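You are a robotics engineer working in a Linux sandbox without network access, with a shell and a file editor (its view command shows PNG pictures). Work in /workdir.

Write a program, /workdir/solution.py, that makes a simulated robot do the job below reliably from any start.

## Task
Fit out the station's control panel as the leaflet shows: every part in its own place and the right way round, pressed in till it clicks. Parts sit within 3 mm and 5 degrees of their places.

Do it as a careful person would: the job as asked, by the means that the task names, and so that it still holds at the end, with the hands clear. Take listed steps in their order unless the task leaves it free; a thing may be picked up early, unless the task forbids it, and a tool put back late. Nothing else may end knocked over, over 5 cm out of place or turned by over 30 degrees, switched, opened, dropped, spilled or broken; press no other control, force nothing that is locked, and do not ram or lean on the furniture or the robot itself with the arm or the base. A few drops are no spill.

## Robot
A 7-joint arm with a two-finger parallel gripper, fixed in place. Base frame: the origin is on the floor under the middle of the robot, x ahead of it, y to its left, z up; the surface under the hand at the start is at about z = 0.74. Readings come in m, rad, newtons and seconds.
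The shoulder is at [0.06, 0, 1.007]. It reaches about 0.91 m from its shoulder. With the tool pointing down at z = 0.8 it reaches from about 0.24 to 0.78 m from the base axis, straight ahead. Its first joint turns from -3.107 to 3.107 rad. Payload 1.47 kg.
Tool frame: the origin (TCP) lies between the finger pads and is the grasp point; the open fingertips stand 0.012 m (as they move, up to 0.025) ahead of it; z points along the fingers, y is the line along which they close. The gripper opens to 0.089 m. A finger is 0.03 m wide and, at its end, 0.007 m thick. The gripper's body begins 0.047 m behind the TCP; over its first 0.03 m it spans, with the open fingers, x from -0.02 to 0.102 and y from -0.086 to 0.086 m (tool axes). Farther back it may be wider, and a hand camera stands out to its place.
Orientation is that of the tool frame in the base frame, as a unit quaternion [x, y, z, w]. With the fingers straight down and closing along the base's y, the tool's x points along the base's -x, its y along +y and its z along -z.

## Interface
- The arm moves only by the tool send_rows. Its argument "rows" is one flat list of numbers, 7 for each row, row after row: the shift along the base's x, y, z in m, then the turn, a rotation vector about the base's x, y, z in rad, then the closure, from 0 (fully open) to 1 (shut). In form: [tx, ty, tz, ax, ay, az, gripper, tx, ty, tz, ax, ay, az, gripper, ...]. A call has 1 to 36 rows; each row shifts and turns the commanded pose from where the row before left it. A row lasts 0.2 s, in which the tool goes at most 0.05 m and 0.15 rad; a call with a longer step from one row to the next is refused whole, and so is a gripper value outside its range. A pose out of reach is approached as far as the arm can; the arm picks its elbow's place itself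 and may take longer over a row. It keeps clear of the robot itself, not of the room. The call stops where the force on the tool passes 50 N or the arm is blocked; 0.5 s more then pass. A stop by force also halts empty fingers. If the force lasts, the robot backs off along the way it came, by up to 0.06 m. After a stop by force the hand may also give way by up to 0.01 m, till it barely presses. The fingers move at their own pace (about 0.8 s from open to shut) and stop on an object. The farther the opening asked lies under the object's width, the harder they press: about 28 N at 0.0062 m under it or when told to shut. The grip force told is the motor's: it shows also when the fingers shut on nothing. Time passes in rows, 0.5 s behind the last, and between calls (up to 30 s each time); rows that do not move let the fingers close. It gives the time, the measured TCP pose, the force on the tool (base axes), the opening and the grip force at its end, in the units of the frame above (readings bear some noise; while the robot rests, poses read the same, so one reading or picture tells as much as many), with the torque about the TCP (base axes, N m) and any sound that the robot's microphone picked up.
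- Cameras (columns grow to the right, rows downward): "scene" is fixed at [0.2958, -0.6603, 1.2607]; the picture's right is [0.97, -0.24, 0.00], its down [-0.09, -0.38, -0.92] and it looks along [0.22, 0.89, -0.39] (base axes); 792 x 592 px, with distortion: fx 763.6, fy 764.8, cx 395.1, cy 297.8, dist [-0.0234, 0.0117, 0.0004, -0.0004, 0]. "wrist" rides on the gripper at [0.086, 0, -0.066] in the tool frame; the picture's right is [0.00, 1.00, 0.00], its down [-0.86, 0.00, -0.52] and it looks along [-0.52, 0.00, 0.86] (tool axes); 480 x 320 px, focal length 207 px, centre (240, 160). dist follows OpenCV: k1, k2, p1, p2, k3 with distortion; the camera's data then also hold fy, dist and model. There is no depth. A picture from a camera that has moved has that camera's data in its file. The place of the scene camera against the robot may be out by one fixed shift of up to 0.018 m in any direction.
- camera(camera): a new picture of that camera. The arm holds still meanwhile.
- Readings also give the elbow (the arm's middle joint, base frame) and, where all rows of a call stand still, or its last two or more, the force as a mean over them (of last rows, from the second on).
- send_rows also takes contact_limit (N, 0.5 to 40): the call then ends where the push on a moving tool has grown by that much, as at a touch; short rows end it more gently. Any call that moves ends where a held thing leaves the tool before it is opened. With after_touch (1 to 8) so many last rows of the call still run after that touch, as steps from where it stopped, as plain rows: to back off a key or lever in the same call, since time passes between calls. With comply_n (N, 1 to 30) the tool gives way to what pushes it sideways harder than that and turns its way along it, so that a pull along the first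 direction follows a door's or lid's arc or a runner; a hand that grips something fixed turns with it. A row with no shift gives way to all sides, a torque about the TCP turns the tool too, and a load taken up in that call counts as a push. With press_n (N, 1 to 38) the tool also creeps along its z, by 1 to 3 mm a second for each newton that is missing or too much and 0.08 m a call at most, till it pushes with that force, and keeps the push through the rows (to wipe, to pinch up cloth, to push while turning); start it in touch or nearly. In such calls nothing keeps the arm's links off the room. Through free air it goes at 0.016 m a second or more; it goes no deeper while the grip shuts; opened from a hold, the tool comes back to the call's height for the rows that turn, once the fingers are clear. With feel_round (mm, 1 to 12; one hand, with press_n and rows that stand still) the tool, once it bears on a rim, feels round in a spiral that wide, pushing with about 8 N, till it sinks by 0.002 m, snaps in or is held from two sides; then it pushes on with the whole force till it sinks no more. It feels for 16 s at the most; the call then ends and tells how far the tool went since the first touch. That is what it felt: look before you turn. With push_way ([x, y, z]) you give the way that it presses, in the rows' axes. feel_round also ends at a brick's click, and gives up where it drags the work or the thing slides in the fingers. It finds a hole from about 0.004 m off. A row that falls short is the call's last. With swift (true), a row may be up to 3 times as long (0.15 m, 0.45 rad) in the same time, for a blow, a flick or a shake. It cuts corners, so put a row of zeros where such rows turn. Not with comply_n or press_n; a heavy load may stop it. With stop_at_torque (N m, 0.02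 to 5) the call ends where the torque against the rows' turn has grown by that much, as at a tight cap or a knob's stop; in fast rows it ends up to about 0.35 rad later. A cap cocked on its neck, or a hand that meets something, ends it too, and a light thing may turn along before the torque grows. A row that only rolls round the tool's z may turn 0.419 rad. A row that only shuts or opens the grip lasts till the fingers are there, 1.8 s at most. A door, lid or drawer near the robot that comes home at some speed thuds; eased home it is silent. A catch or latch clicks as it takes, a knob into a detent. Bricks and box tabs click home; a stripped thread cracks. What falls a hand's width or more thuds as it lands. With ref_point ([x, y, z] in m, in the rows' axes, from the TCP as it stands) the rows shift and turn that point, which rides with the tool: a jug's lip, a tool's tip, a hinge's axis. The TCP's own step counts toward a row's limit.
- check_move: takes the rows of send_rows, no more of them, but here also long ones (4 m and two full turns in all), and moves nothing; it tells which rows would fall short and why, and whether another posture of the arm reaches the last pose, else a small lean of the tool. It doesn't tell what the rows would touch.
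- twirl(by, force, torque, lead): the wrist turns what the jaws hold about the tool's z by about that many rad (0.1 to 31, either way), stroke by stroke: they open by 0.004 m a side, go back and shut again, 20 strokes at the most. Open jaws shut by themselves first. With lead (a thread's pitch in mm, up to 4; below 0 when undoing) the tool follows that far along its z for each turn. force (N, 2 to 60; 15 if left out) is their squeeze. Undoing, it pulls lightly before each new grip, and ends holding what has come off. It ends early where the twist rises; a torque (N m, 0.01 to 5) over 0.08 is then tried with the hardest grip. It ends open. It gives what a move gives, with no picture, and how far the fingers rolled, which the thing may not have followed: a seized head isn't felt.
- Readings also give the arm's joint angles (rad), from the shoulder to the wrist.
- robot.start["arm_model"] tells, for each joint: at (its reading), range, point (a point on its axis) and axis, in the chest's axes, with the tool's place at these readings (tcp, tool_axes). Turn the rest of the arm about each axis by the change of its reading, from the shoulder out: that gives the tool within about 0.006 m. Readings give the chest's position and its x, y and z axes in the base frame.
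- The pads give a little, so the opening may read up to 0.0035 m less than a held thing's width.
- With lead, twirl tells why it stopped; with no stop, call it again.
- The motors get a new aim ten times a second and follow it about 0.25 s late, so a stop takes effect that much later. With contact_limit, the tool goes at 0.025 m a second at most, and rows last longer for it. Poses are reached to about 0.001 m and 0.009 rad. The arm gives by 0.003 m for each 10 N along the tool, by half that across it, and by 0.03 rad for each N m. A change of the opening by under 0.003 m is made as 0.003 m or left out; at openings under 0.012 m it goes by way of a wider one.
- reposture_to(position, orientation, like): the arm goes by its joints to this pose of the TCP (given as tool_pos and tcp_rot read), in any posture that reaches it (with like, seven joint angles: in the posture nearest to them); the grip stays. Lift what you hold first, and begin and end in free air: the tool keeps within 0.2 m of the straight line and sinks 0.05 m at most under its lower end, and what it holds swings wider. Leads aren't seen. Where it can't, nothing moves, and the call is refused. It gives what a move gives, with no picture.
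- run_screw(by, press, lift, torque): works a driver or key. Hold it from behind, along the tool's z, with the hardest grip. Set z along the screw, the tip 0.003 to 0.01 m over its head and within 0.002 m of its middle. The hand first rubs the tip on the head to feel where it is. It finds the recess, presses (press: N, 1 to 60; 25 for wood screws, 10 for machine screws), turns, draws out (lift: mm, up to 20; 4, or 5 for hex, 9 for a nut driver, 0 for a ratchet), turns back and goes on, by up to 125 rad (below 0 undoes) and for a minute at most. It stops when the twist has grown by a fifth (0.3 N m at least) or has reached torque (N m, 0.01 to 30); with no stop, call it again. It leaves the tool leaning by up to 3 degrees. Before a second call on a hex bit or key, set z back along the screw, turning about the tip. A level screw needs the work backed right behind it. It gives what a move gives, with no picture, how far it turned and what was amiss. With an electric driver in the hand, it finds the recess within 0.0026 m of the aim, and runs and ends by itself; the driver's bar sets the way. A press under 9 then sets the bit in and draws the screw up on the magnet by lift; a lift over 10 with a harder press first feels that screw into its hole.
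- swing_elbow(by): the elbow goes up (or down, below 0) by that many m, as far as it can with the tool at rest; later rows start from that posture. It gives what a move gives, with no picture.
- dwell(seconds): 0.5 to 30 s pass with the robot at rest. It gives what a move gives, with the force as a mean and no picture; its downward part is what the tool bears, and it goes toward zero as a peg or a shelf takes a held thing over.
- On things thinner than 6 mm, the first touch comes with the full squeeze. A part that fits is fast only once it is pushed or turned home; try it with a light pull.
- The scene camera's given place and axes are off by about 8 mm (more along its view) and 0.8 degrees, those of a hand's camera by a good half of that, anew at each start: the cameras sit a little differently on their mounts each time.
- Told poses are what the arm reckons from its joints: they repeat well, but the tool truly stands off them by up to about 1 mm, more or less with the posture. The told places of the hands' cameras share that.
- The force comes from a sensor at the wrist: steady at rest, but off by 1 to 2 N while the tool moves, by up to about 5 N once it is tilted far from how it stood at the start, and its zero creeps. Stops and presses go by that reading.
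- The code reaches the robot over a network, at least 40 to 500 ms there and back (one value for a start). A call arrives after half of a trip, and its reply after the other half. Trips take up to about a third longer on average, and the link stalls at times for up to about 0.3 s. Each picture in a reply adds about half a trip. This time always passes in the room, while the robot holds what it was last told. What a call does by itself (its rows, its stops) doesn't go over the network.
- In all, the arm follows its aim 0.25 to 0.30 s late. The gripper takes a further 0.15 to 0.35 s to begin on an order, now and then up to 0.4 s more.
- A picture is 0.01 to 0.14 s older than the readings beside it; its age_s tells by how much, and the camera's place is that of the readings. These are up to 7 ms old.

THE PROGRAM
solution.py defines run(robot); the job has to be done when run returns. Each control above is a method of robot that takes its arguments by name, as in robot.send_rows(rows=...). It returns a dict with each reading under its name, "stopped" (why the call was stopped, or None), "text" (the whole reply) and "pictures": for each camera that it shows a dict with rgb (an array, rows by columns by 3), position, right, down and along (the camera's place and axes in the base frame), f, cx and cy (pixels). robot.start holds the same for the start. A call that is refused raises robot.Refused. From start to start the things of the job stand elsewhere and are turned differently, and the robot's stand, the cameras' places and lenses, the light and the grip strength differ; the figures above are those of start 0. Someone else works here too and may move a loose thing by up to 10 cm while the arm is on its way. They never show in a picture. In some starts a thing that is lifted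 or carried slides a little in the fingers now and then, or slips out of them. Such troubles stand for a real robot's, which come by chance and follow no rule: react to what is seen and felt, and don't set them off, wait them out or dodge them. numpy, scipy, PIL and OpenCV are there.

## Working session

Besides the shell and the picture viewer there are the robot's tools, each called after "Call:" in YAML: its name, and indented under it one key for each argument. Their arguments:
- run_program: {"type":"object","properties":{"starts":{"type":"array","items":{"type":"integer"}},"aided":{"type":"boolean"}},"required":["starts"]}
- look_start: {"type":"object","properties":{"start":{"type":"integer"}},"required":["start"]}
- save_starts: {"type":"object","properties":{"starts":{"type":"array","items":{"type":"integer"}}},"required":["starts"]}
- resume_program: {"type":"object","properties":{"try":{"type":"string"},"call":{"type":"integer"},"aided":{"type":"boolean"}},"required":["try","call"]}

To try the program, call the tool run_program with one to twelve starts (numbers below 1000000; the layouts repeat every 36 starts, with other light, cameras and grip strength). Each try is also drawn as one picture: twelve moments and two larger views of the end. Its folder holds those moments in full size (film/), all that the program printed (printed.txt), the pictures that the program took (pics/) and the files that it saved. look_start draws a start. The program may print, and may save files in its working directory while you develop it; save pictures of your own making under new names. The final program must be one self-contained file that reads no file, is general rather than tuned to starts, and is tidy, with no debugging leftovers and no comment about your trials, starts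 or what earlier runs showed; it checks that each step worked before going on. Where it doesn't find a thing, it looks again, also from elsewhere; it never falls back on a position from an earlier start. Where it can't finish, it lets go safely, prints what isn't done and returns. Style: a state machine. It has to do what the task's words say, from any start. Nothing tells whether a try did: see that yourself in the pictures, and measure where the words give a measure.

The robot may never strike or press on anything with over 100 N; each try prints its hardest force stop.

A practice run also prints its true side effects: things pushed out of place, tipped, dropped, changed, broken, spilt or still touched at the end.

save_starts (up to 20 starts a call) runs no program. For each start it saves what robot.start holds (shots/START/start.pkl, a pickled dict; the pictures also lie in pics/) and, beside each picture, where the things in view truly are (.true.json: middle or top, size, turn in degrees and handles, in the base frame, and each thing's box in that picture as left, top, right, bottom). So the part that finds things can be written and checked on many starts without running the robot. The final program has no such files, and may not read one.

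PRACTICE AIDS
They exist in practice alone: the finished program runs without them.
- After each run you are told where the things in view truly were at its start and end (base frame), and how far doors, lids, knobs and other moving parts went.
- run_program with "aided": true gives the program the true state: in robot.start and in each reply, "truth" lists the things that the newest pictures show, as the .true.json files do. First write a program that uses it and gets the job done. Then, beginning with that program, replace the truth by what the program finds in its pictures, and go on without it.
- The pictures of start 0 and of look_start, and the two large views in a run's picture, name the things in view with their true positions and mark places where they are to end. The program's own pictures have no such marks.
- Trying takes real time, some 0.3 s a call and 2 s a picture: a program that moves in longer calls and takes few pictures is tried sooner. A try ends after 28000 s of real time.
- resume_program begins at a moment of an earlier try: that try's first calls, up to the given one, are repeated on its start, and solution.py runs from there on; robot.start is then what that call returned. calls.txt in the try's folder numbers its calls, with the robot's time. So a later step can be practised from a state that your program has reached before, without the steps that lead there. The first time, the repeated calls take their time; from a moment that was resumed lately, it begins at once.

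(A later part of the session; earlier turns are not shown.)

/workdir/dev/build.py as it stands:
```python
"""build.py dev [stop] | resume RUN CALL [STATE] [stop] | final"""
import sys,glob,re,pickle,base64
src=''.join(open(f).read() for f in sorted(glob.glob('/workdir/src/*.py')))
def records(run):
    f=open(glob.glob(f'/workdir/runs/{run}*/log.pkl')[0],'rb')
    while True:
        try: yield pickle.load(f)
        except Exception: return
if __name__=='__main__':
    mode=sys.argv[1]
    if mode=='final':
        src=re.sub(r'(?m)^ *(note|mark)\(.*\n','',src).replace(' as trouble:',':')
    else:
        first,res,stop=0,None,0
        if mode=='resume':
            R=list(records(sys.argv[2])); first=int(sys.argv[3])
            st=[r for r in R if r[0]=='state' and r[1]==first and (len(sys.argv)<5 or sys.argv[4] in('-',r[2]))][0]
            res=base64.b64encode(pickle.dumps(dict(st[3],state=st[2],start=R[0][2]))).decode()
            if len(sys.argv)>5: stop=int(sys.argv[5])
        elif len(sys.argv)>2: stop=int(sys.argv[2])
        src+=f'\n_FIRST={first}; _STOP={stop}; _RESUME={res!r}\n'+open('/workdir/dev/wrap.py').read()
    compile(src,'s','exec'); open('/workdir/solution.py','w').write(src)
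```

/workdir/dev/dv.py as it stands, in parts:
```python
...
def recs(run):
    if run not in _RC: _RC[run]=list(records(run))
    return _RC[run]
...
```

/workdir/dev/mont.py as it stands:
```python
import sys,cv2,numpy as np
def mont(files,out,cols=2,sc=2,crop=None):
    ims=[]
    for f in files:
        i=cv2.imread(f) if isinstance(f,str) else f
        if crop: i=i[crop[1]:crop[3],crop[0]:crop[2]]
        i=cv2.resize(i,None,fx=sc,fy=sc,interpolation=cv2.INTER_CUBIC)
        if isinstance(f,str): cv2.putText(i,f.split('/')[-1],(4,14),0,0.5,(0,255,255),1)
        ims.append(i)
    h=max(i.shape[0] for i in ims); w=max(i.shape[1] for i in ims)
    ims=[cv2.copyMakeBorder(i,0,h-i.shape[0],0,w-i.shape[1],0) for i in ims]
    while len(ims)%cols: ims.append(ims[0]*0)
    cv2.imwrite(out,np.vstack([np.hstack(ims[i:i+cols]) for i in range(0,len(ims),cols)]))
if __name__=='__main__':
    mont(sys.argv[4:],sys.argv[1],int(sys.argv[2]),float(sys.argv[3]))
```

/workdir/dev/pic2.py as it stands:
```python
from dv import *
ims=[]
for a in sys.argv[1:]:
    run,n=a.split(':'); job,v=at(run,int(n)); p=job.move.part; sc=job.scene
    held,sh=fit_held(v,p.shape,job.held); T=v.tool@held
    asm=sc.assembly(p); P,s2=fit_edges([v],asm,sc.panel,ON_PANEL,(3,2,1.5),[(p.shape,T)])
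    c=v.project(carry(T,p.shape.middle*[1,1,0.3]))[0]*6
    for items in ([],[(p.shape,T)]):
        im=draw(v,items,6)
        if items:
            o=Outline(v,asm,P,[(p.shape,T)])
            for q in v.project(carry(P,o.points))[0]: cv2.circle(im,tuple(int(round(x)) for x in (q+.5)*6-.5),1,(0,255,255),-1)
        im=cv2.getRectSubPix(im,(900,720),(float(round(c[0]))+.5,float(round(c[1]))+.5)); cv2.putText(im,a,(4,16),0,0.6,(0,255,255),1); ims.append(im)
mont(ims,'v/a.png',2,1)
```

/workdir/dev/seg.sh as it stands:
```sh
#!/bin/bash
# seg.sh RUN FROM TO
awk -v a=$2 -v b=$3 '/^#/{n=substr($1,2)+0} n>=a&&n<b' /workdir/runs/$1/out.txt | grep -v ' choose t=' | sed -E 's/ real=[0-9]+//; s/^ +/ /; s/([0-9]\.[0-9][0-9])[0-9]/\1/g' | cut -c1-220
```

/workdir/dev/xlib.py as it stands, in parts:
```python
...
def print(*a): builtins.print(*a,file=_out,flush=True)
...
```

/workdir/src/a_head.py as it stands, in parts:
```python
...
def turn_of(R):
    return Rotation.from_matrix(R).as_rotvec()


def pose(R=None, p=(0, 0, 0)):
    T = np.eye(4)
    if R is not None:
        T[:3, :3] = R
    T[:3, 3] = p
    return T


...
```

View /workdir/v/a.png

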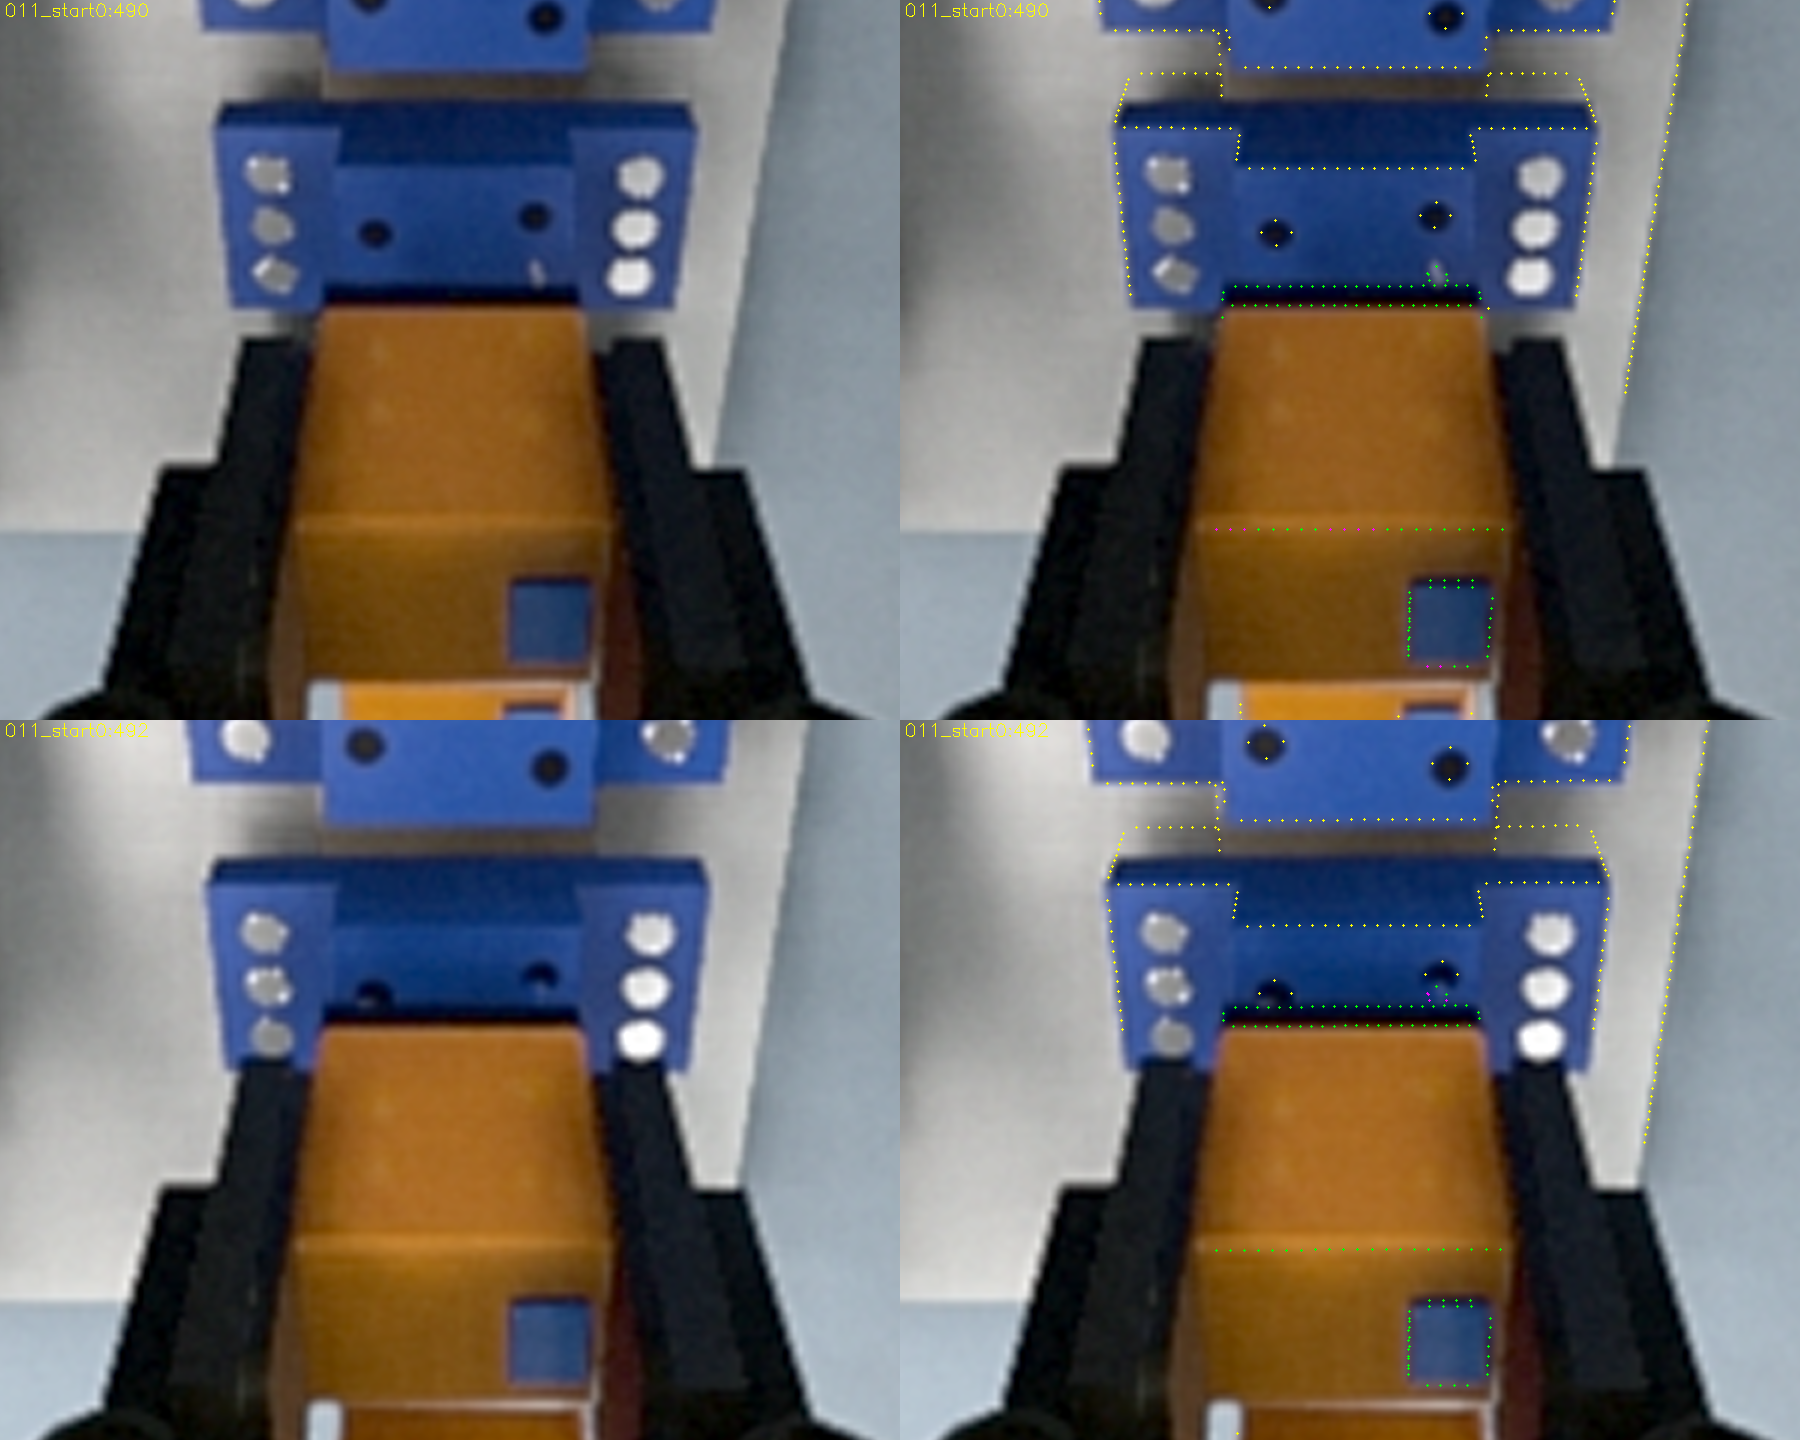

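```bash
cd /workdir && cat > dev/t14.py <<'E'
from dv import *
run=sys.argv[1]; a,b=int(sys.argv[2]),int(sys.argv[3])
prev=None
for r in recs(run):
    if r[0]=='state' and a<=r[1]<b: print('  ',r[2])
    if r[0]!='call': continue
    T=pose(Rotation.from_quat(r[4]['tcp_rot']).as_matrix(),r[4]['tool_pos'])
    if prev is not None and a<=r[1]<b and r[2]=='send_rows':
        rows=np.array(r[3]['rows']).reshape(-1,7); d=rows[:,:3].sum(0)*1000; m=(T[:3,3]-prev[:3,3])*1000
        print(r[1],len(rows),'cmd',d.round(2),'err',(m-d).round(2),'rot',(1000*(turn_of(T[:3,:3]@prev[:3,:3].T)-rows[:,3:6].sum(0))).round(0) if np.abs(rows[:,3:6].sum(0)).max()<0.1 else '',r[4]['wrist_force'],{k:v for k,v in r[3].items() if k!='rows'},(r[4]['stopped'] or '')[:30],r[4].get('heard') or '')
    prev=T
E
python dev/t14.py 011_start0 485 535; python - <<'E'
import sys; sys.path.insert(0,'/workdir/dev')
from build import records
for r in records('011_start0'):
    if r[0]=='call' and r[1] in (493,494,495): print(r[4]['text'][:900],'\n')
E
```

```text
   take
486 13 cmd [  0.68  -1.38 -55.06] err [-0.88  1.18 -0.54] rot [-0. -3. -0.] [-0.3, -0.2, 0.0] {'contact_limit': 6}  
487 1 cmd [0. 0. 0.] err [0.1 0.1 0.1] rot [0. 0. 0.] [-0.3, -0.2, 0.1] {}  
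488 4 cmd [ 0.  0. 55.] err [ 0.5 -0.2  0.1] rot [0. 0. 0.] [-0.6, -0.3, -0.1] {}  
   align
489 18 cmd [-301.    354.52   -6.18] err [ 0.   -0.02  0.28] rot  [-0.6, 0.0, -0.2] {}  
491 3 cmd [-1.16 -0.04 -8.12] err [ 0.26  0.54 -0.08] rot [1. 1. 3.] [-0.7, -0.4, -0.1] {'contact_limit': 6}  
   plug
493 7 cmd [  0.17  -0.67 -11.09] err [-1.47  0.57  8.59] rot [-5.  4. -1.] [-2.5, 0.4, 0.1] {'contact_limit': 4} stopped in row 4: the force on 
494 5 cmd [0. 0. 0.] err [ 0.5  0.1 -1.1] rot [ 4. -2.  3.] [-4.4, -0.6, 8.5] {'press_n': 10, 'comply_n': 4}  
495 5 cmd [0. 0. 0.] err [ 0.9 -1.4  0.1] rot [  3.  -6. -81.] [-1.8, -2.7, 8.8] {'press_n': 10, 'feel_round': 3}  
496 4 cmd [0. 0. 0.] err [-0.3 -0.1  0.3] rot [-4. -3. -0.] [2.4, -0.7, 1.9] {'press_n': 1.5, 'comply_n': 2}  
   try_pull
497 8 cmd [ 0.  0. 13.] err [-1.   0.4 -1.7] rot [-1.  3.  3.] [-0.2, -0.1, -0.3] {'contact_limit': 9}  
498 1 cmd [0. 0. 7.] err [-0.3 -0.1  0.3] rot [ 1.  2. -1.] [-0.3, 0.0, -0.4] {}  
   align
499 1 cmd [ 1.09  0.21 -7.11] err [-0.49 -0.21  0.01] rot [-0. -3.  3.] [-0.2, -0.3, -0.6] {}  
501 3 cmd [ 0.25 -0.5  -8.22] err [ 0.85  0.6  -0.68] rot [-6. -3.  1.] [-0.4, 0.0, -0.6] {'contact_limit': 6}  
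   plug
503 7 cmd [  0.11  -0.06 -11.35] err [-0.51  0.46  9.55] rot [2. 9. 3.] [0.0, -0.1, -0.1] {'contact_limit': 4} stopped in row 4: the force on 
504 5 cmd [0. 0. 0.] err [-0.1  0.1 -0.2] rot [3. 1. 4.] [-4.4, -1.0, 9.6] {'press_n': 10, 'comply_n': 4}  
505 5 cmd [0. 0. 0.] err [-2.1 -0.8 -0.5] rot [ 13. -40. -19.] [3.3, -5.9, 8.6] {'press_n': 10, 'feel_round': 3}  
506 4 cmd [0. 0. 0.] err [ 0.5 -0.8  0.6] rot [ 11.  -0. -18.] [2.6, -1.1, 1.6] {'press_n': 1.5, 'comply_n': 2}  
   try_pull
507 8 cmd [ 0.  0. 13.] err [-2.5  0.4 -1.4] rot [1. 8. 0.] [-0.4, 0.0, -0.4] {'contact_limit': 9}  
508 1 cmd [0. 0. 7.] err [ 0.6  0.  -0. ] rot [ 2. -1.  0.] [-0.5, 0.1, -0.6] {}  
   put_away
   set_down
509 34 cmd [-30.19 201.    -0.57] err [0.59 1.   0.07] rot  [0.0, -0.4, -0.2] {}  
511 12 cmd [ -0.2   -0.49 -51.92] err [-0.3  -0.91 -0.38] rot [-6.  2.  1.] [-0.4, -0.1, -0.2] {'contact_limit': 6}  
512 7 cmd [-0.12  0.04 -4.92] err [0.22 0.26 0.92] rot [ 1. -2. -1.] [-0.8, -0.6, 2.4] {'contact_limit': 3}  
513 1 cmd [0. 0. 0.] err [ 0.1  0.1 -1.2] rot [0. 0. 0.] [-0.6, -0.1, 0.1] {}  
514 4 cmd [ 0.  0. 55.] err [-0.7 -0.6  0.9] rot [0. 0. 0.] [-0.4, 0.0, -0.1] {}  
   choose
   inspect
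515 1 cmd [-0.73 -0.45  0.5 ] err [ 0.73  0.75 -1.3 ] rot [4. 8. 2.] [0.0, 0.0, -0.1] {}  
   take
517 13 cmd [ -0.72   1.47 -54.97] err [-0.68 -0.27  0.17] rot [ 0. -3. -4.] [-0.2, 0.2, -0.3] {'contact_limit': 6}  
518 1 cmd [0. 0. 0.] err [0.1 0.  0. ] rot [0. 0. 0.] [-0.3, 0.1, -0.3] {}  
519 4 cmd [ 0.  0. 55.] err [0.  0.1 0.5] rot [-0. -0.  2.] [-0.2, -0.2, -0.2] {}  
   align
520 34 cmd [  36.77 -201.04   -6.22] err [ 0.23 -0.36 -0.38] rot  [-0.2, -0.2, -0.4] {}  
522 3 cmd [-0.97 -0.29 -7.81] err [-0.73  0.79 -0.29] rot [-2. -3. -3.] [-0.1, -0.1, -0.4] {'contact_limit': 6}  
   plug
524 7 cmd [ -0.03  -0.27 -11.35] err [-0.07 -0.13  8.95] rot [-1.  2.  5.] [-0.5, -0.4, 1.1] {'contact_limit': 4} stopped in row 4: the force on 
525 5 cmd [0. 0. 0.] err [ 0.3 -0.1 -1.9] rot [3. 3. 4.] [-2.9, -1.3, 9.1] {'press_n': 10, 'comply_n': 4}  
526 5 cmd [0. 0. 0.] err [-0.5 -1.   0.1] rot [ 17. -18.  -8.] [-0.1, 2.9, 6.5] {'press_n': 10, 'feel_round': 3}  
527 4 cmd [0. 0. 0.] err [-0.1 -0.2  0.8] rot [-2.  1. -9.] [0.1, 1.8, 3.3] {'press_n': 1.5, 'comply_n': 2}  
   try_pull
528 8 cmd [ 0.  0. 13.] err [-0.9 -1.3 -1.7] rot [ -6.   1. -11.] [-0.1, 0.0, -0.4] {'contact_limit': 9}  
529 1 cmd [0. 0. 7.] err [ 0.2 -0.2 -0.4] rot [ 3.  1. -2.] [-0.1, 0.1, -0.1] {}  
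   put_away
   set_down
530 34 cmd [-33.24 201.84  -0.31] err [-0.16  0.16 -0.19] rot  [0.0, 0.1, -0.5] {}  
532 12 cmd [ -0.79  -0.17 -51.71] err [-0.21 -0.43  0.41] rot [ 1. -3.  0.] [-0.3, -0.2, -0.5] {'contact_limit': 6}  
533 7 cmd [ 0.17  0.32 -4.82] err [-0.27  0.28  1.32] rot [ 1. -0. -2.] [-0.1, -0.7, 2.0] {'contact_limit': 3}  
534 1 cmd [0. 0. 0.] err [ 0.4 -0.2 -0.8] rot [0. 0. 0.] [-0.1, 0.2, -0.2] {}  
clock: 1148.0
tool_pos: [0.3654, 0.3396, 0.8227]
tcp_rot: [0.921, -0.389, 0.012, 0.002]
wrist_force: [-2.5, 0.4, 0.1]
wrist_torque: [0.1, -0.04, 0.06]
gripper_width: 0.028
grasp_force: 27.4
joint angles: [2.086, 0.595, -1.29, 2.232, 0.744, 0.871, 1.117]
elbow: [0.0169, 0.1779, 1.2411]
joints allow a turn about the tool's z of: [0.175, -4.538]
chest position: [-0.0002, 0.0002, 1.007]
chest axes: [[1.0, 0.0, 0.0], [0.0, 1.0, 0.0], [0.0, 0.0, 1.0]]
stopped in row 4: the force on the tool changed by as much as was asked; the commanded pose now lies on the row's line, as far along as the tool got 

clock: 1149.7
tool_pos: [0.3659, 0.3397, 0.8216]
tcp_rot: [0.922, -0.388, 0.012, 0.0]
wrist_force: [-4.4, -0.6, 8.5]
mean force: [-5.21, -0.83, 8.07]
wrist_torque: [0.08, 0.06, 0.15]
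gripper_width: 0.028
grasp_force: 26.9
joint angles: [2.079, 0.593, -1.283, 2.234, 0.747, 0.866, 1.112]
elbow: [0.0177, 0.179, 1.2408]
joints allow a turn about the tool's z of: [0.175, -4.538]
chest position: [-0.0004, 0.0001, 1.007]
chest axes: [[1.0, 0.0, 0.0002], [0.0, 1.0, 0.0001], [-0.0002, -0.0001, 1.0]] 

clock: 1166.6
tool_pos: [0.3668, 0.3383, 0.8217]
tcp_rot: [0.905, -0.425, 0.014, -0.002]
wrist_force: [-1.8, -2.7, 8.8]
mean force: [-1.78, -0.56, 7.34]
wrist_torque: [-0.01, 0.02, 0.12]
gripper_width: 0.028
grasp_force: 27.3
joint angles: [2.079, 0.579, -1.279, 2.243, 0.733, 0.848, 1.199]
elbow: [0.02, 0.1762, 1.2439]
joints allow a turn about the tool's z of: [0.175, -4.712]
the tool went since the first touch: [0.0008, -0.0012, 0.0002]
chest position: [-0.0003, 0.0001, 1.007]
chest axes: [[1.0, 0.0, 0.0001], [0.0, 1.0, 0.0001], [-0.0001, -0.0001, 1.0]] 
```

```bash
cd /workdir && cat > dev/e7.py <<'E'
import numpy as np
from scipy.spatial.transform import Rotation
def run(robot):
    r=robot.start; p0=np.array(r['tool_pos']); R0=Rotation.from_quat(r['tcp_rot']); cmd=np.zeros(3)
    out=open('out.txt','w')
    def go(tag,rows,**k):
        nonlocal cmd
        r=robot.send_rows(rows=[float(v) for d in rows for v in (*(np.array(d)/1000),0,0,0,0)],**k); cmd=cmd+np.sum(rows,0)
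        print(tag,((np.array(r['tool_pos'])-p0)*1000-cmd).round(1),((Rotation.from_quat(r['tcp_rot'])*R0.inv()).as_rotvec()*1000).round(0),round(r['clock'],1),file=out,flush=True)
        return r
    go('down',[(10,0,-20)]*5)
    for i in range(3): go('zero',[(0,0,0)])
    for i in range(4): go('tiny',[(0.02,0,0)])
    for i in range(4): go('0.1',[(0.1,0,0)])
    for i in range(4): go('0.3',[(0.3,0,0)])
    for i in range(4): go('0.6',[(0.6,0,0)])
    for i in range(6): go('z1',[(0,0,(-1)**i)])
    for i in range(6): go('z5',[(0,0,5*(-1)**i)])
    for i in range(3): go('z5+rest',[(0,0,5*(-1)**i)]+[(0,0,0)]*4)
    for i in range(3): go('cl',[(0,0,-2)],contact_limit=4)
    for i in range(3): go('comply',[(0,0,0)],comply_n=4)
    for i in range(4): r=go('press',[(0,0,0)],press_n=3)
    print(r['text'],file=out)
    for i in range(2): go('press+c',[(0,0,0)],press_n=3,comply_n=4)
    for i in range(2): go('zero',[(0,0,0)])
    for i in range(2): go('z1',[(0,0,1)])
E
cp dev/e7.py solution.py
```

```text
(no output)
```

Call:
run_program:
  starts: [0]

```text
start 0: the program ran to its end; ended at 48 s after 51 calls; force stops 0; side effects: none; picture: runs/012_start0/film.png
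truly, at the start (base frame, m): power module middle [0.377, 0.52, 0.761], turned 92.0 degrees; processor module middle [0.146, 0.579, 0.761], turned 25.0 degrees; input module middle [0.307, 0.68, 0.754], turned 144.0 degrees; output module middle [0.195, 0.381, 0.754], turned -105.0 degrees; analogue module middle [0.297, 0.26, 0.754], turned -47.0 degrees; end module middle [0.259, 0.487, 0.752], turned 105.0 degrees; orange terminal block middle [0.507, 0.122, 0.748], turned -124.0 degrees; green terminal block middle [0.711, -0.037, 0.748], turned 98.0 degrees; red terminal block middle [0.673, 0.151, 0.748], turned -92.0 degrees; blue terminal block middle [0.468, 0.084, 0.748], turned 8.0 degrees; memory card middle [0.421, 0.138, 0.76], turned -45.0 degrees; plug-in relay middle [0.374, 0.199, 0.751], turned 166.0 degrees; plug-in relay middle [0.488, -0.004, 0.751], turned -73.0 degrees; plug-in relay middle [0.648, 0.004, 0.751], turned -76.0 degrees; plug-in relay middle [0.443, 0.17, 0.751], turned 128.0 degrees; purple fuse carrier middle [0.563, 0.166, 0.747], turned -177.0 degrees
truly, at the end (base frame, m): power module middle [0.377, 0.52, 0.761], turned 92.0 degrees; processor module middle [0.146, 0.579, 0.761], turned 25.0 degrees; input module middle [0.307, 0.68, 0.754], turned 144.0 degrees; output module middle [0.195, 0.381, 0.754], turned -105.0 degrees; analogue module middle [0.297, 0.26, 0.754], turned -47.0 degrees; end module middle [0.259, 0.487, 0.752], turned 105.0 degrees; orange terminal block middle [0.507, 0.122, 0.748], turned -124.0 degrees; green terminal block middle [0.711, -0.037, 0.748], turned 98.0 degrees; red terminal block middle [0.673, 0.151, 0.748], turned -92.0 degrees; blue terminal block middle [0.468, 0.084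, 0.748], turned 8.0 degrees; memory card middle [0.421, 0.138, 0.76], turned -45.0 degrees; plug-in relay middle [0.374, 0.199, 0.751], turned 166.0 degrees; plug-in relay middle [0.488, -0.004, 0.751], turned -73.0 degrees; plug-in relay middle [0.648, 0.004, 0.751], turned -76.0 degrees; plug-in relay middle [0.443, 0.17, 0.751], turned 128.0 degrees; purple fuse carrier middle [0.563, 0.166, 0.747], turned -177.0 degrees
```

```bash
cd /workdir && cat runs/012*/out.txt
```

```text
down [-0.  -0.7  0.5] [-2.  2. -2.] 1.6
zero [-0.1 -0.6  0.3] [0. 0. 0.] 2.5
zero [-0.1 -0.5  0.4] [0. 0. 0.] 3.4
zero [-0.1 -0.5  0.4] [0. 0. 0.] 4.3
tiny [-0.1 -0.6  0.4] [0. 0. 0.] 5.2
tiny [-0.1 -0.5  0.4] [0. 0. 0.] 6.1
tiny [-0.2 -0.5  0.4] [0. 0. 0.] 7.0
tiny [-0.2 -0.5  0.4] [0. 0. 0.] 7.9
0.1 [0.  0.4 0.3] [0. 0. 0.] 8.8
0.1 [-0.1  0.4  0.3] [0. 0. 0.] 9.6
0.1 [-0.2  0.4  0.3] [0. 0. 0.] 10.5
0.1 [-0.3  0.4  0.3] [0. 0. 0.] 11.4
0.3 [-0.6  0.4  0.3] [0. 0. 0.] 12.3
0.3 [-0.2  0.2  0.3] [0. 0. 0.] 13.1
0.3 [-0.5  0.3  0.3] [0. 0. 0.] 14.0
0.3 [-0.8  0.3  0.3] [0. 0. 0.] 14.9
0.6 [-0.3 -0.1  0.3] [0. 0. 0.] 15.8
0.6 [-1.  -0.1  0.3] [0. 0. 0.] 16.7
0.6 [-0.4 -0.3  0.2] [0. 0. 0.] 17.6
0.6 [0.2 0.5 0.3] [0. 0. 0.] 18.5
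z1 [0.2 0.2 0.2] [0. 0. 0.] 19.4
z1 [0.2 0.4 0.2] [0. 0. 0.] 20.3
z1 [ 0.2  0.5 -0.7] [0. 0. 0.] 21.1
z1 [0.2 0.5 0.3] [0. 0. 0.] 22.0
z1 [ 0.2  0.5 -0.7] [0. 0. 0.] 22.9
z1 [0.2 0.5 0.3] [0. 0. 0.] 23.8
z5 [ 0.3  0.4 -0.3] [ 0. -2.  0.] 24.7
z5 [ 0.   0.3 -0.2] [-2.  0.  0.] 25.5
z5 [0.2 0.4 0.4] [ 0. -2.  0.] 26.4
z5 [-0.1  0.2 -0.3] [-2.  0.  0.] 27.3
z5 [0.1 0.3 0.2] [ 0. -2.  0.] 28.2
z5 [-0.1  0.5 -0.7] [-2.  0.  0.] 29.1
z5+rest [-0.6  0.2 -0.1] [0. 0. 0.] 30.8
z5+rest [-0.6  0.2 -0.3] [0. 0. 0.] 32.5
z5+rest [-0.5  0.4 -0.1] [0. 0. 0.] 34.2
cl [-0.5  0.2 -0.3] [0. 0. 0.] 35.0
cl [-0.1  0.4 -0.7] [0. 0. 0.] 35.9
cl [-0.3  0.   0.4] [0. 0. 0.] 36.8
comply [-0.3  0.   0.5] [0. 0. 0.] 37.7
comply [-0.3  0.   0.5] [0. 0. 0.] 38.6
comply [-0.3  0.1  0.5] [0. 0. 0.] 39.5
press [ 0.   0.2 -1.6] [0. 0. 0.] 40.4
press [ 0.   0.4 -2.9] [0. 0. 0.] 41.3
press [-0.4  0.2 -3.8] [0. 0. 0.] 42.1
press [-0.2  0.2 -5. ] [0. 0. 0.] 43.1
clock: 43.1
tool_pos: [0.4166, 0.1467, 0.9925]
tcp_rot: [0.0, 1.0, 0.0, 0.0]
wrist_force: [-0.1, 0.2, 0.1]
wrist_torque: [-0.04, -0.03, 0.0]
gripper_width: 0.0888
grasp_force: 0.0
joint angles: [0.983, -0.349, -0.527, 2.267, -0.188, 1.185, -2.587]
elbow: [0.0499, -0.063, 1.298]
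joints allow a turn about the tool's z of: [5.934, -1.222]
chest position: [-0.0002, 0.0002, 1.007]
chest axes: [[1.0, 0.0, 0.0], [0.0, 1.0, 0.0], [0.0, 0.0, 1.0]]
press+c [-0.3  0.1 -6. ] [0. 0. 0.] 44.0
press+c [-0.3  0.1 -6.9] [0. 0. 0.] 44.8
zero [-0.2  0.1 -6.8] [0. 0. 0.] 45.7
zero [-0.3  0.1 -6.8] [0. 0. 0.] 46.6
z1 [-0.4  0.3 -6.8] [0. 0. 0.] 47.5
z1 [-0.2  0.2 -6.9] [0. 0. 0.] 48.4
```

```bash
cd /workdir && cat > dev/plugs.py <<'E'
"""one line per plug attempt"""
import sys,glob,re
for run in sys.argv[1:]:
  for f in sorted(glob.glob(f'/workdir/runs/{run}*/out.txt')):
    print(f.split('/')[-2]); nm=None; rec=None
    for l in open(f):
        l=l.strip(); n=lambda s:re.sub(r'(\.\d)\d+',r'\1',s)
        if l.startswith('move '): nm=l[5:].split(' [')[0].replace('terminal block of the ','t.').replace(' module','').replace(' fuse carrier','').replace(' ','')[:7]
        elif l.startswith('seat '): off=n(l[l.index('off')+4:])
        elif re.match(r'#\d+ plug',l): rec=[l.split()[0],nm]
        elif l.startswith('touch'): rec.append(n(l[6:l.index(']')+1]))
        elif l.startswith('press'): rec.append('P'+l.split()[1]+n(l[l.index('['):l.index(']')+1])+(n(l[l.rindex('['):l.rindex(']')+1]) if l.split()[1]=='10' and len(sys.argv)>0 and 'relay' in nm else '')) if l.split()[1]=='10' else rec.append('P'+l.split()[1])
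        elif l.startswith('feel'): rec.append('F')
        elif l.startswith('eased'): rec.append('E'+n(l[6:l.rindex('[')]))
        elif rec and l.startswith('#'): print(' ',*rec,'OK' if 'release' in l else 'no'); rec=None
E
python dev/plugs.py 011
```

```text
011_start0
  #47 power [-0.6 0.4 5.1] P10[-0.7 0.7 3.7] P18 E[-0.8 0.5 -0.7] [0.3 0.0 -0.1]  OK
  #74 process [-1.2 -0.0 4.5] P10[-1.2 0.0 3.2] P18 E[-1.2 0.1 -1.1] [0.2 0.1 0.0]  OK
  #118 input [-0.5 -0.1 5.3] P10[-0.5 0.0 3.6] P18 E[-0.6 0.0 -0.3] [0.3 -0.0 -0.0]  OK
  #147 output [0.0 0.4 5.8] P10[-0.1 0.3 4.2] P18 E[-0.3 0.4 0.1] [0.2 0.1 0.1]  OK
  #176 analogu [0.3 0.1 6.0] P10[0.3 0.2 5.2] P18 E[0.2 0.1 0.4] [0.3 -0.0 0.1]  OK
  #215 end [-0.1 -0.0 6.9] P10[-0.4 0.0 4.5] P18 E[-0.4 0.0 0.0] [0.4 -0.3 -0.0]  OK
  #253 t.power [-0.4 0.0 4.2] P10[-0.4 1.2 3.7] P18 E[-0.0 -0.3 -0.3] [0.4 -0.0 -0.0]  OK
  #382 t.outpu [0.2 -0.1 2.1] P10[0.2 0.7 1.7] P18 E[-0.3 -0.3 0.9] [0.5 0.1 -0.1]  OK
  #420 t.analo [-0.4 0.4 0.3] P10[-0.3 1.3 -0.0] P18 E[-0.8 -0.1 -0.9] [0.7 -0.0 0.0]  OK
  #436 memoryc [-0.2 0.1 10.0] P10[-0.4 1.2 9.8] F E[0.1 -0.1 0.4] [-1.9 0.0 0.4]  OK
  #463 relay1 [-0.4 0.2 7.4] P10[0.9 0.1 6.4][-1.4 -2.6 9.9] F P18 P27 E[-0.9 -0.2 -0.6] [0.8 0.4 0.6]  OK
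  #492 relay2 [-1.6 -0.4 7.6] P10[-1.3 0.1 6.5][-4.4 -0.6 8.5] F E[0.4 -0.2 6.9] [0.1 -0.1 -4.3]  no
  #502 relay2 [-0.7 -0.0 7.5] P10[-1.0 -0.0 7.3][-4.4 -1 9.6] F E[-0.4 -0.1 7.5] [2.4 -0.4 -2.3]  no
  #523 relay2 [-0.5 -0.2 7.5] P10[-0.4 -0.0 5.6][-2.9 -1.3 9.1] F E[0.0 -0.3 6.6] [1.2 0.0 -0.6]  no
  #548 relay2 [-1.3 -0.1 6.6] P10[-1.4 0.1 5.5][-5 -0.3 8.4] F P18 P27 E[-1.0 0.1 0.1] [2.1 -0.8 0.2]  OK
  #577 relay3 [-0.8 0.1 7.3] P10[-1.3 0.0 5.7][-4.3 -1.4 8.8] F P18 P27 E[-1.2 -0.0 -0.3] [1.2 0.2 0.5]  OK
  #617 relay4 [-0.8 -0.1 7.7] P10[-1.3 -0.0 5.7][-2.9 -0.2 7.9] F E[-1.5 -0.0 7.3] [1.3 -0.0 2.4]  no
  #629 relay4 [-1.3 -0.2 7.2] P10[-1.2 -0.3 5.4][-5.5 -0.4 10] F E[-0.5 -0.4 6.8] [2.5 -0.2 -1.0]  no
  #650 relay4 [-1.0 -0.3 7.2] P10[-1.0 -0.0 5.5][-3.4 -0.7 8.5] F P18 P27 P36 E[0.2 0.7 -0.3] [4.9 -1.9 -0.0]  no
  #683 purple [-1.4 -0.1 5.2] P10[-1.6 -0.0 3.8] P18 E[-1.3 -0.3 -1.5] [0.7 -0.2 0.2]  OK
  #725 yellow [-0.6 -0.4 6.9] P10[-0.9 -0.2 4.8] P18 E[-0.6 -0.2 -0.7] [0.6 -0.0 0.0]  OK
  #768 white [-0.3 -0.5 7.3] P10[-0.2 -0.3 4.9] F E[-0.1 0.0 0.2] [3.2 -2.5 -0.2]  OK
011_start1
  #50 power [-0.2 0.3 5.1] P10[-0.2 0.3 4.5] P18 E[-0.1 0.3 -0.2] [0.5 0.0 -0.0]  OK
  #117 process [-0.5 0.0 4.2] P10[-0.9 0.4 3.0] P18 E[-0.8 0.2 -1.1] [0.2 0.0 0.0]  OK
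  #144 input [-1.0 0.1 4.8] P10[-1.1 0.5 3.5] P18 E[-0.7 0.1 -0.6] [0.4 0.0 0.0]  OK
  #193 output [-0.8 0.2 6.6] P10[-0.7 0.4 4.3] P18 E[-0.7 0.2 -0.7] [0.3 0.1 0.0]  OK
  #221 analogu [-0.5 0.3 5.4] P10[-0.5 0.2 3.7] P18 E[-0.4 0.0 -0.5] [0.1 -0.0 0.0]  OK
  #259 end [-1.0 0.2 6.3] P10[-0.8 0.2 3.8] P18 E[-0.7 0.2 -0.7] [0.4 0.0 -0.0]  OK
  #286 t.power [-0.5 0.3 4.1] P10[-0.7 0.9 3.6] P18 E[-1.4 0.2 -1.2] [0.3 0.2 0.1]  OK
  #324 t.input [0.0 0.1 1.7] P10[-0.5 0.8 1.0] P18 E[-0.7 0.1 0.1] [0.6 0.1 0.0]  OK
  #362 t.outpu [0.3 0.0 4.2] P10[0.4 0.8 4.0] F E[-0.5 0.0 -0.6] [0.5 0.7 -0.0]  OK
  #400 t.analo [0.2 -0.0 4.9] P10[-0.1 0.8 4.2] F E[-0.8 0.1 -0.0] [0.6 0.1 0.0]  OK
  #416 memoryc [-0.0 0.7 11.0] P10[0.0 0.7 1.4] E[0.1 0.7 1.3] [0.2 0.1 -0.0]  OK
  #442 relay1 [-0.5 -0.3 7.2] P10[-0.4 -0.1 5.6][-2.3 -3 9.2] F E[0.5 -0.4 7.0] [2.5 1.0 -2.2]  no
  #452 relay1 [-0.2 0.6 6.7] P10[-1.2 0.0 5.0][-2.6 -2.6 8.8] F E[-0.8 -0.6 6.6] [1.4 1.0 -1.0]  no
  #473 relay1 [0.5 0.1 5.6] P10[-0.0 1.4 5.9][-1.1 -2.8 10.2] F P18 P27 P36 E[-1.4 0.6 -0.5] [5.2 0.6 1.1]  OK
  #503 relay2 [0.8 0.0 6.1] P10[0.5 0.6 6.3][-1.4 -3.5 9.8] F P18 P27 P36 E[-1.6 0.6 -0.4] [5.1 1.8 0.7]  OK
  #533 relay3 [-1.3 -0.5 7.1] P10[-1.0 -0.2 5.7][-3.3 -2.1 8.6] F E[-0.7 -0.5 6.8] [2.2 0.4 -0.7]  no
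  #543 relay3 [0.5 0.4 6.1] P10[0.4 0.9 6.1][-1.2 -2 8.7] F P18 P27 E[-0.9 -0.1 -0.8] [1.0 -0.4 0.5]  OK
  #572 relay4 [-0.8 -0.0 8.1] P10[-0.6 0.2 6.1][-3.9 -1.4 10] F P18 P27 P36 E[0.4 1.1 0.0] [4.1 -1.2 -0.2]  OK
  #615 purple [-0.3 -0.0 3.7] P10[-0.2 0.4 3.7] P18 P27 P36 E[-4.4 0.0 0.2] [1.4 0.1 -0.1]  no
  #641 purple [0.0 0.4 4.8] P10[0.4 0.7 4.8] P18 P27 P36 E[-1.1 -1.3 3.1] [1.2 -0.0 -0.0]  no
  #667 purple [-0.8 0.1 6.4] P10[-0.6 0.0 4.1] P18 E[-0.7 0.0 -1.0] [0.7 -0.0 -0.0]  OK
  #724 yellow [-0.8 0.5 6.9] P10[-1.3 0.0 4.3] P18 E[-1.1 -0.0 -1.0] [0.6 0.1 0.1]  OK
  #764 white [-1.6 0.2 4.9] P10[-1.6 0.1 3.9] P18 E[-1.5 0.1 -1.5] [0.4 0.0 -0.0]  OK
011_start2
  #138 process [-0.7 0.2 6.8] P10[-0.6 0.3 3.2] P18 E[-0.7 0.0 -0.9] [0.3 0.0 -0.0]  OK
  #165 input [-0.2 0.1 5.3] P10[-0.5 0.3 3.6] P18 E[-0.5 0.1 -0.3] [0.4 0.0 0.1]  OK
  #194 output [-0.9 0.3 4.2] P10[-0.9 0.4 3.1] P18 E[-0.8 0.3 -1.0] [0.2 0.1 -0.1]  OK
  #221 analogu [-0.7 0.0 4.9] P10[-0.5 0.0 3.5] P18 E[-0.8 -0.1 -0.3] [0.2 0.1 0.0]  OK
  #275 end [-0.7 0.3 5.8] P10[-0.6 0.2 4.2] P18 E[-0.7 -0.0 0.0] [0.5 0.1 -0.1]  OK
  #561 t.outpu [0.1 0.9 5.6] P10[-0.2 0.9 2.0] P18 E[-0.5 0.0 1.0] [0.8 0.2 0.2]  OK
  #588 t.analo [-0.1 0.7 3.6] P10[-0.5 1.1 0.4] P18 E[-0.9 0.2 -0.6] [0.7 0.0 -0.0]  OK
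  #604 memoryc [0.2 0.0 6.2] P10[0.2 1.0 0.7] E[0.2 0.7 0.7] [0.3 0.1 -0.3]  OK
  #641 relay1 [0.1 -0.8 8.7] P10[-1.2 -0.0 6.7][-3.4 -0.9 9.2] F P18 P27 E[-1.1 0.4 0.6] [4.1 3.4 -0.1]  OK
  #670 relay2 [-1.3 0.1 6.3] P10[-1.3 0.1 4.6][-2.9 -1.3 9.5] P18 P27 E[-1.6 0.2 -1.2] [0.9 0.1 0.0]  OK
  #698 relay3 [-1.3 0.3 6.5] P10[-1.2 0.4 4.8][-2.6 -0.8 9.5] P18 P27 E[-1.2 0.4 -0.8] [0.8 0.1 0.0]  OK
  #739 relay4 [-1.2 0.0 7.5] P10[-1.1 0.3 5.7][-4.2 0.1 8.8] F P18 P27 E[-1.1 0.5 0.0] [3.0 0.2 1.0]  OK
  #783 purple [-1.3 0.1 4.9] P10[-1.4 0.4 2.5] P18 E[-1.6 0.1 -2.3] [0.5 -0.1 0.1]  OK
  #810 yellow [-0.7 0.1 6.6] P10[-0.6 0.1 4.5] P18 E[-0.7 0.3 -0.6] [0.5 -0.4 -0.0]  OK
  #837 white [-1.1 0.1 7.2] P10[-1.1 0.2 4.5] P18 E[-1.2 0.0 -0.8] [0.3 -0.2 0.0]  OK
011_start3
```

```bash
cd /workdir && rm -f v/a.png; python dev/pic2.py 011_start1:615 011_start1:362 2>&1 | tail -3; dev/seg.sh 011_start1 604 628
```

```text
#604 inspect t=1341
 move purple fuse carrier [0 0 1] plug 2.51
 travel 3 [0.00 0.00] [0.73 0.7 -0.52 1.52 0.38 1.02 1.16]
 ways [3.76 0.95 0.93 3.69]
 refit purple fuse carrier [0.00 0.00] [0 0 1] 2.81 0.95
#606 take t=1347
 down [0.13 -0.30 0.39] 0.0048
 width 0.03 0.03 27.20
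#609 align t=1354
 travel 3 [0.00 0.00] [1.18 0.34 -0.44 2.07 0.2 0.78 1.4]
 grip [-1.71 0.17 5.78] [-0.14 5.38 0.38] 0.85
 seat [-0.42 -0.23 -0.18] 0.74 off [-1.93 0.70 13.85] [-0.09 -5.21 -0.54]
 grip [-0.81 -0.15 -0.64] [0.05 -2.79 -0.31] 0.89
 seat [-0.33 -0.06 0.01] 0.74 off [-0.42 0.16 10.77] [0.18 2.69 0.23]
 grip [0.23 -0.28 0.00] [0.15 -0.16 -0.26] 0.91
 seat [-0.17 -0.05 0.39] 0.73 off [0.29 0.28 10.39] [0.00 0.18 -0.00]
#615 plug t=1360
 touch [-0.32 -0.09 3.79] False
 press 10 [-0.24 0.40 3.79] [0.00 0.18 -0.11] [-2.3 -3 9.4] False
 press 18 [-0.21 0.56 3.79] [0.10 0.23 -0.11] [-3.7 -4 17.6] False
 press 27 [-1.52 1.16 2.30] [0.83 0.28 -0.13] [-3.1 -2 23.8] False
 press 36 [-4.41 1.43 -0.28] [1.25 0.45 -0.03] [-4.3 -1.7 33.1] False
 eased [-4.40 0.01 0.20] [1.49 0.18 -0.14] [0.6 1.1 5.5]
#621 try_pull t=1370
 pull True None
#623 align t=1373
 travel 1 [0.00 0.00] [1.13 0.32 -0.42 2.06 0.24 0.8 1.35]
 grip [2.08 0.01 -2.10] [-0.17 7.62 0.85] 0.78
#626 put_away t=1375
#626 set_down t=1375
 travel 1 [0.00 0.00] [0.7 0.54 -0.41 1.72 0.43 1.04 0.86]
 grip [1.54 0.16 -1.38] [-0.10 3.36 0.49] 0.91
 placed [-0.39 -0.49 -2.14] False [-0.4 -0.5 0.2]
```

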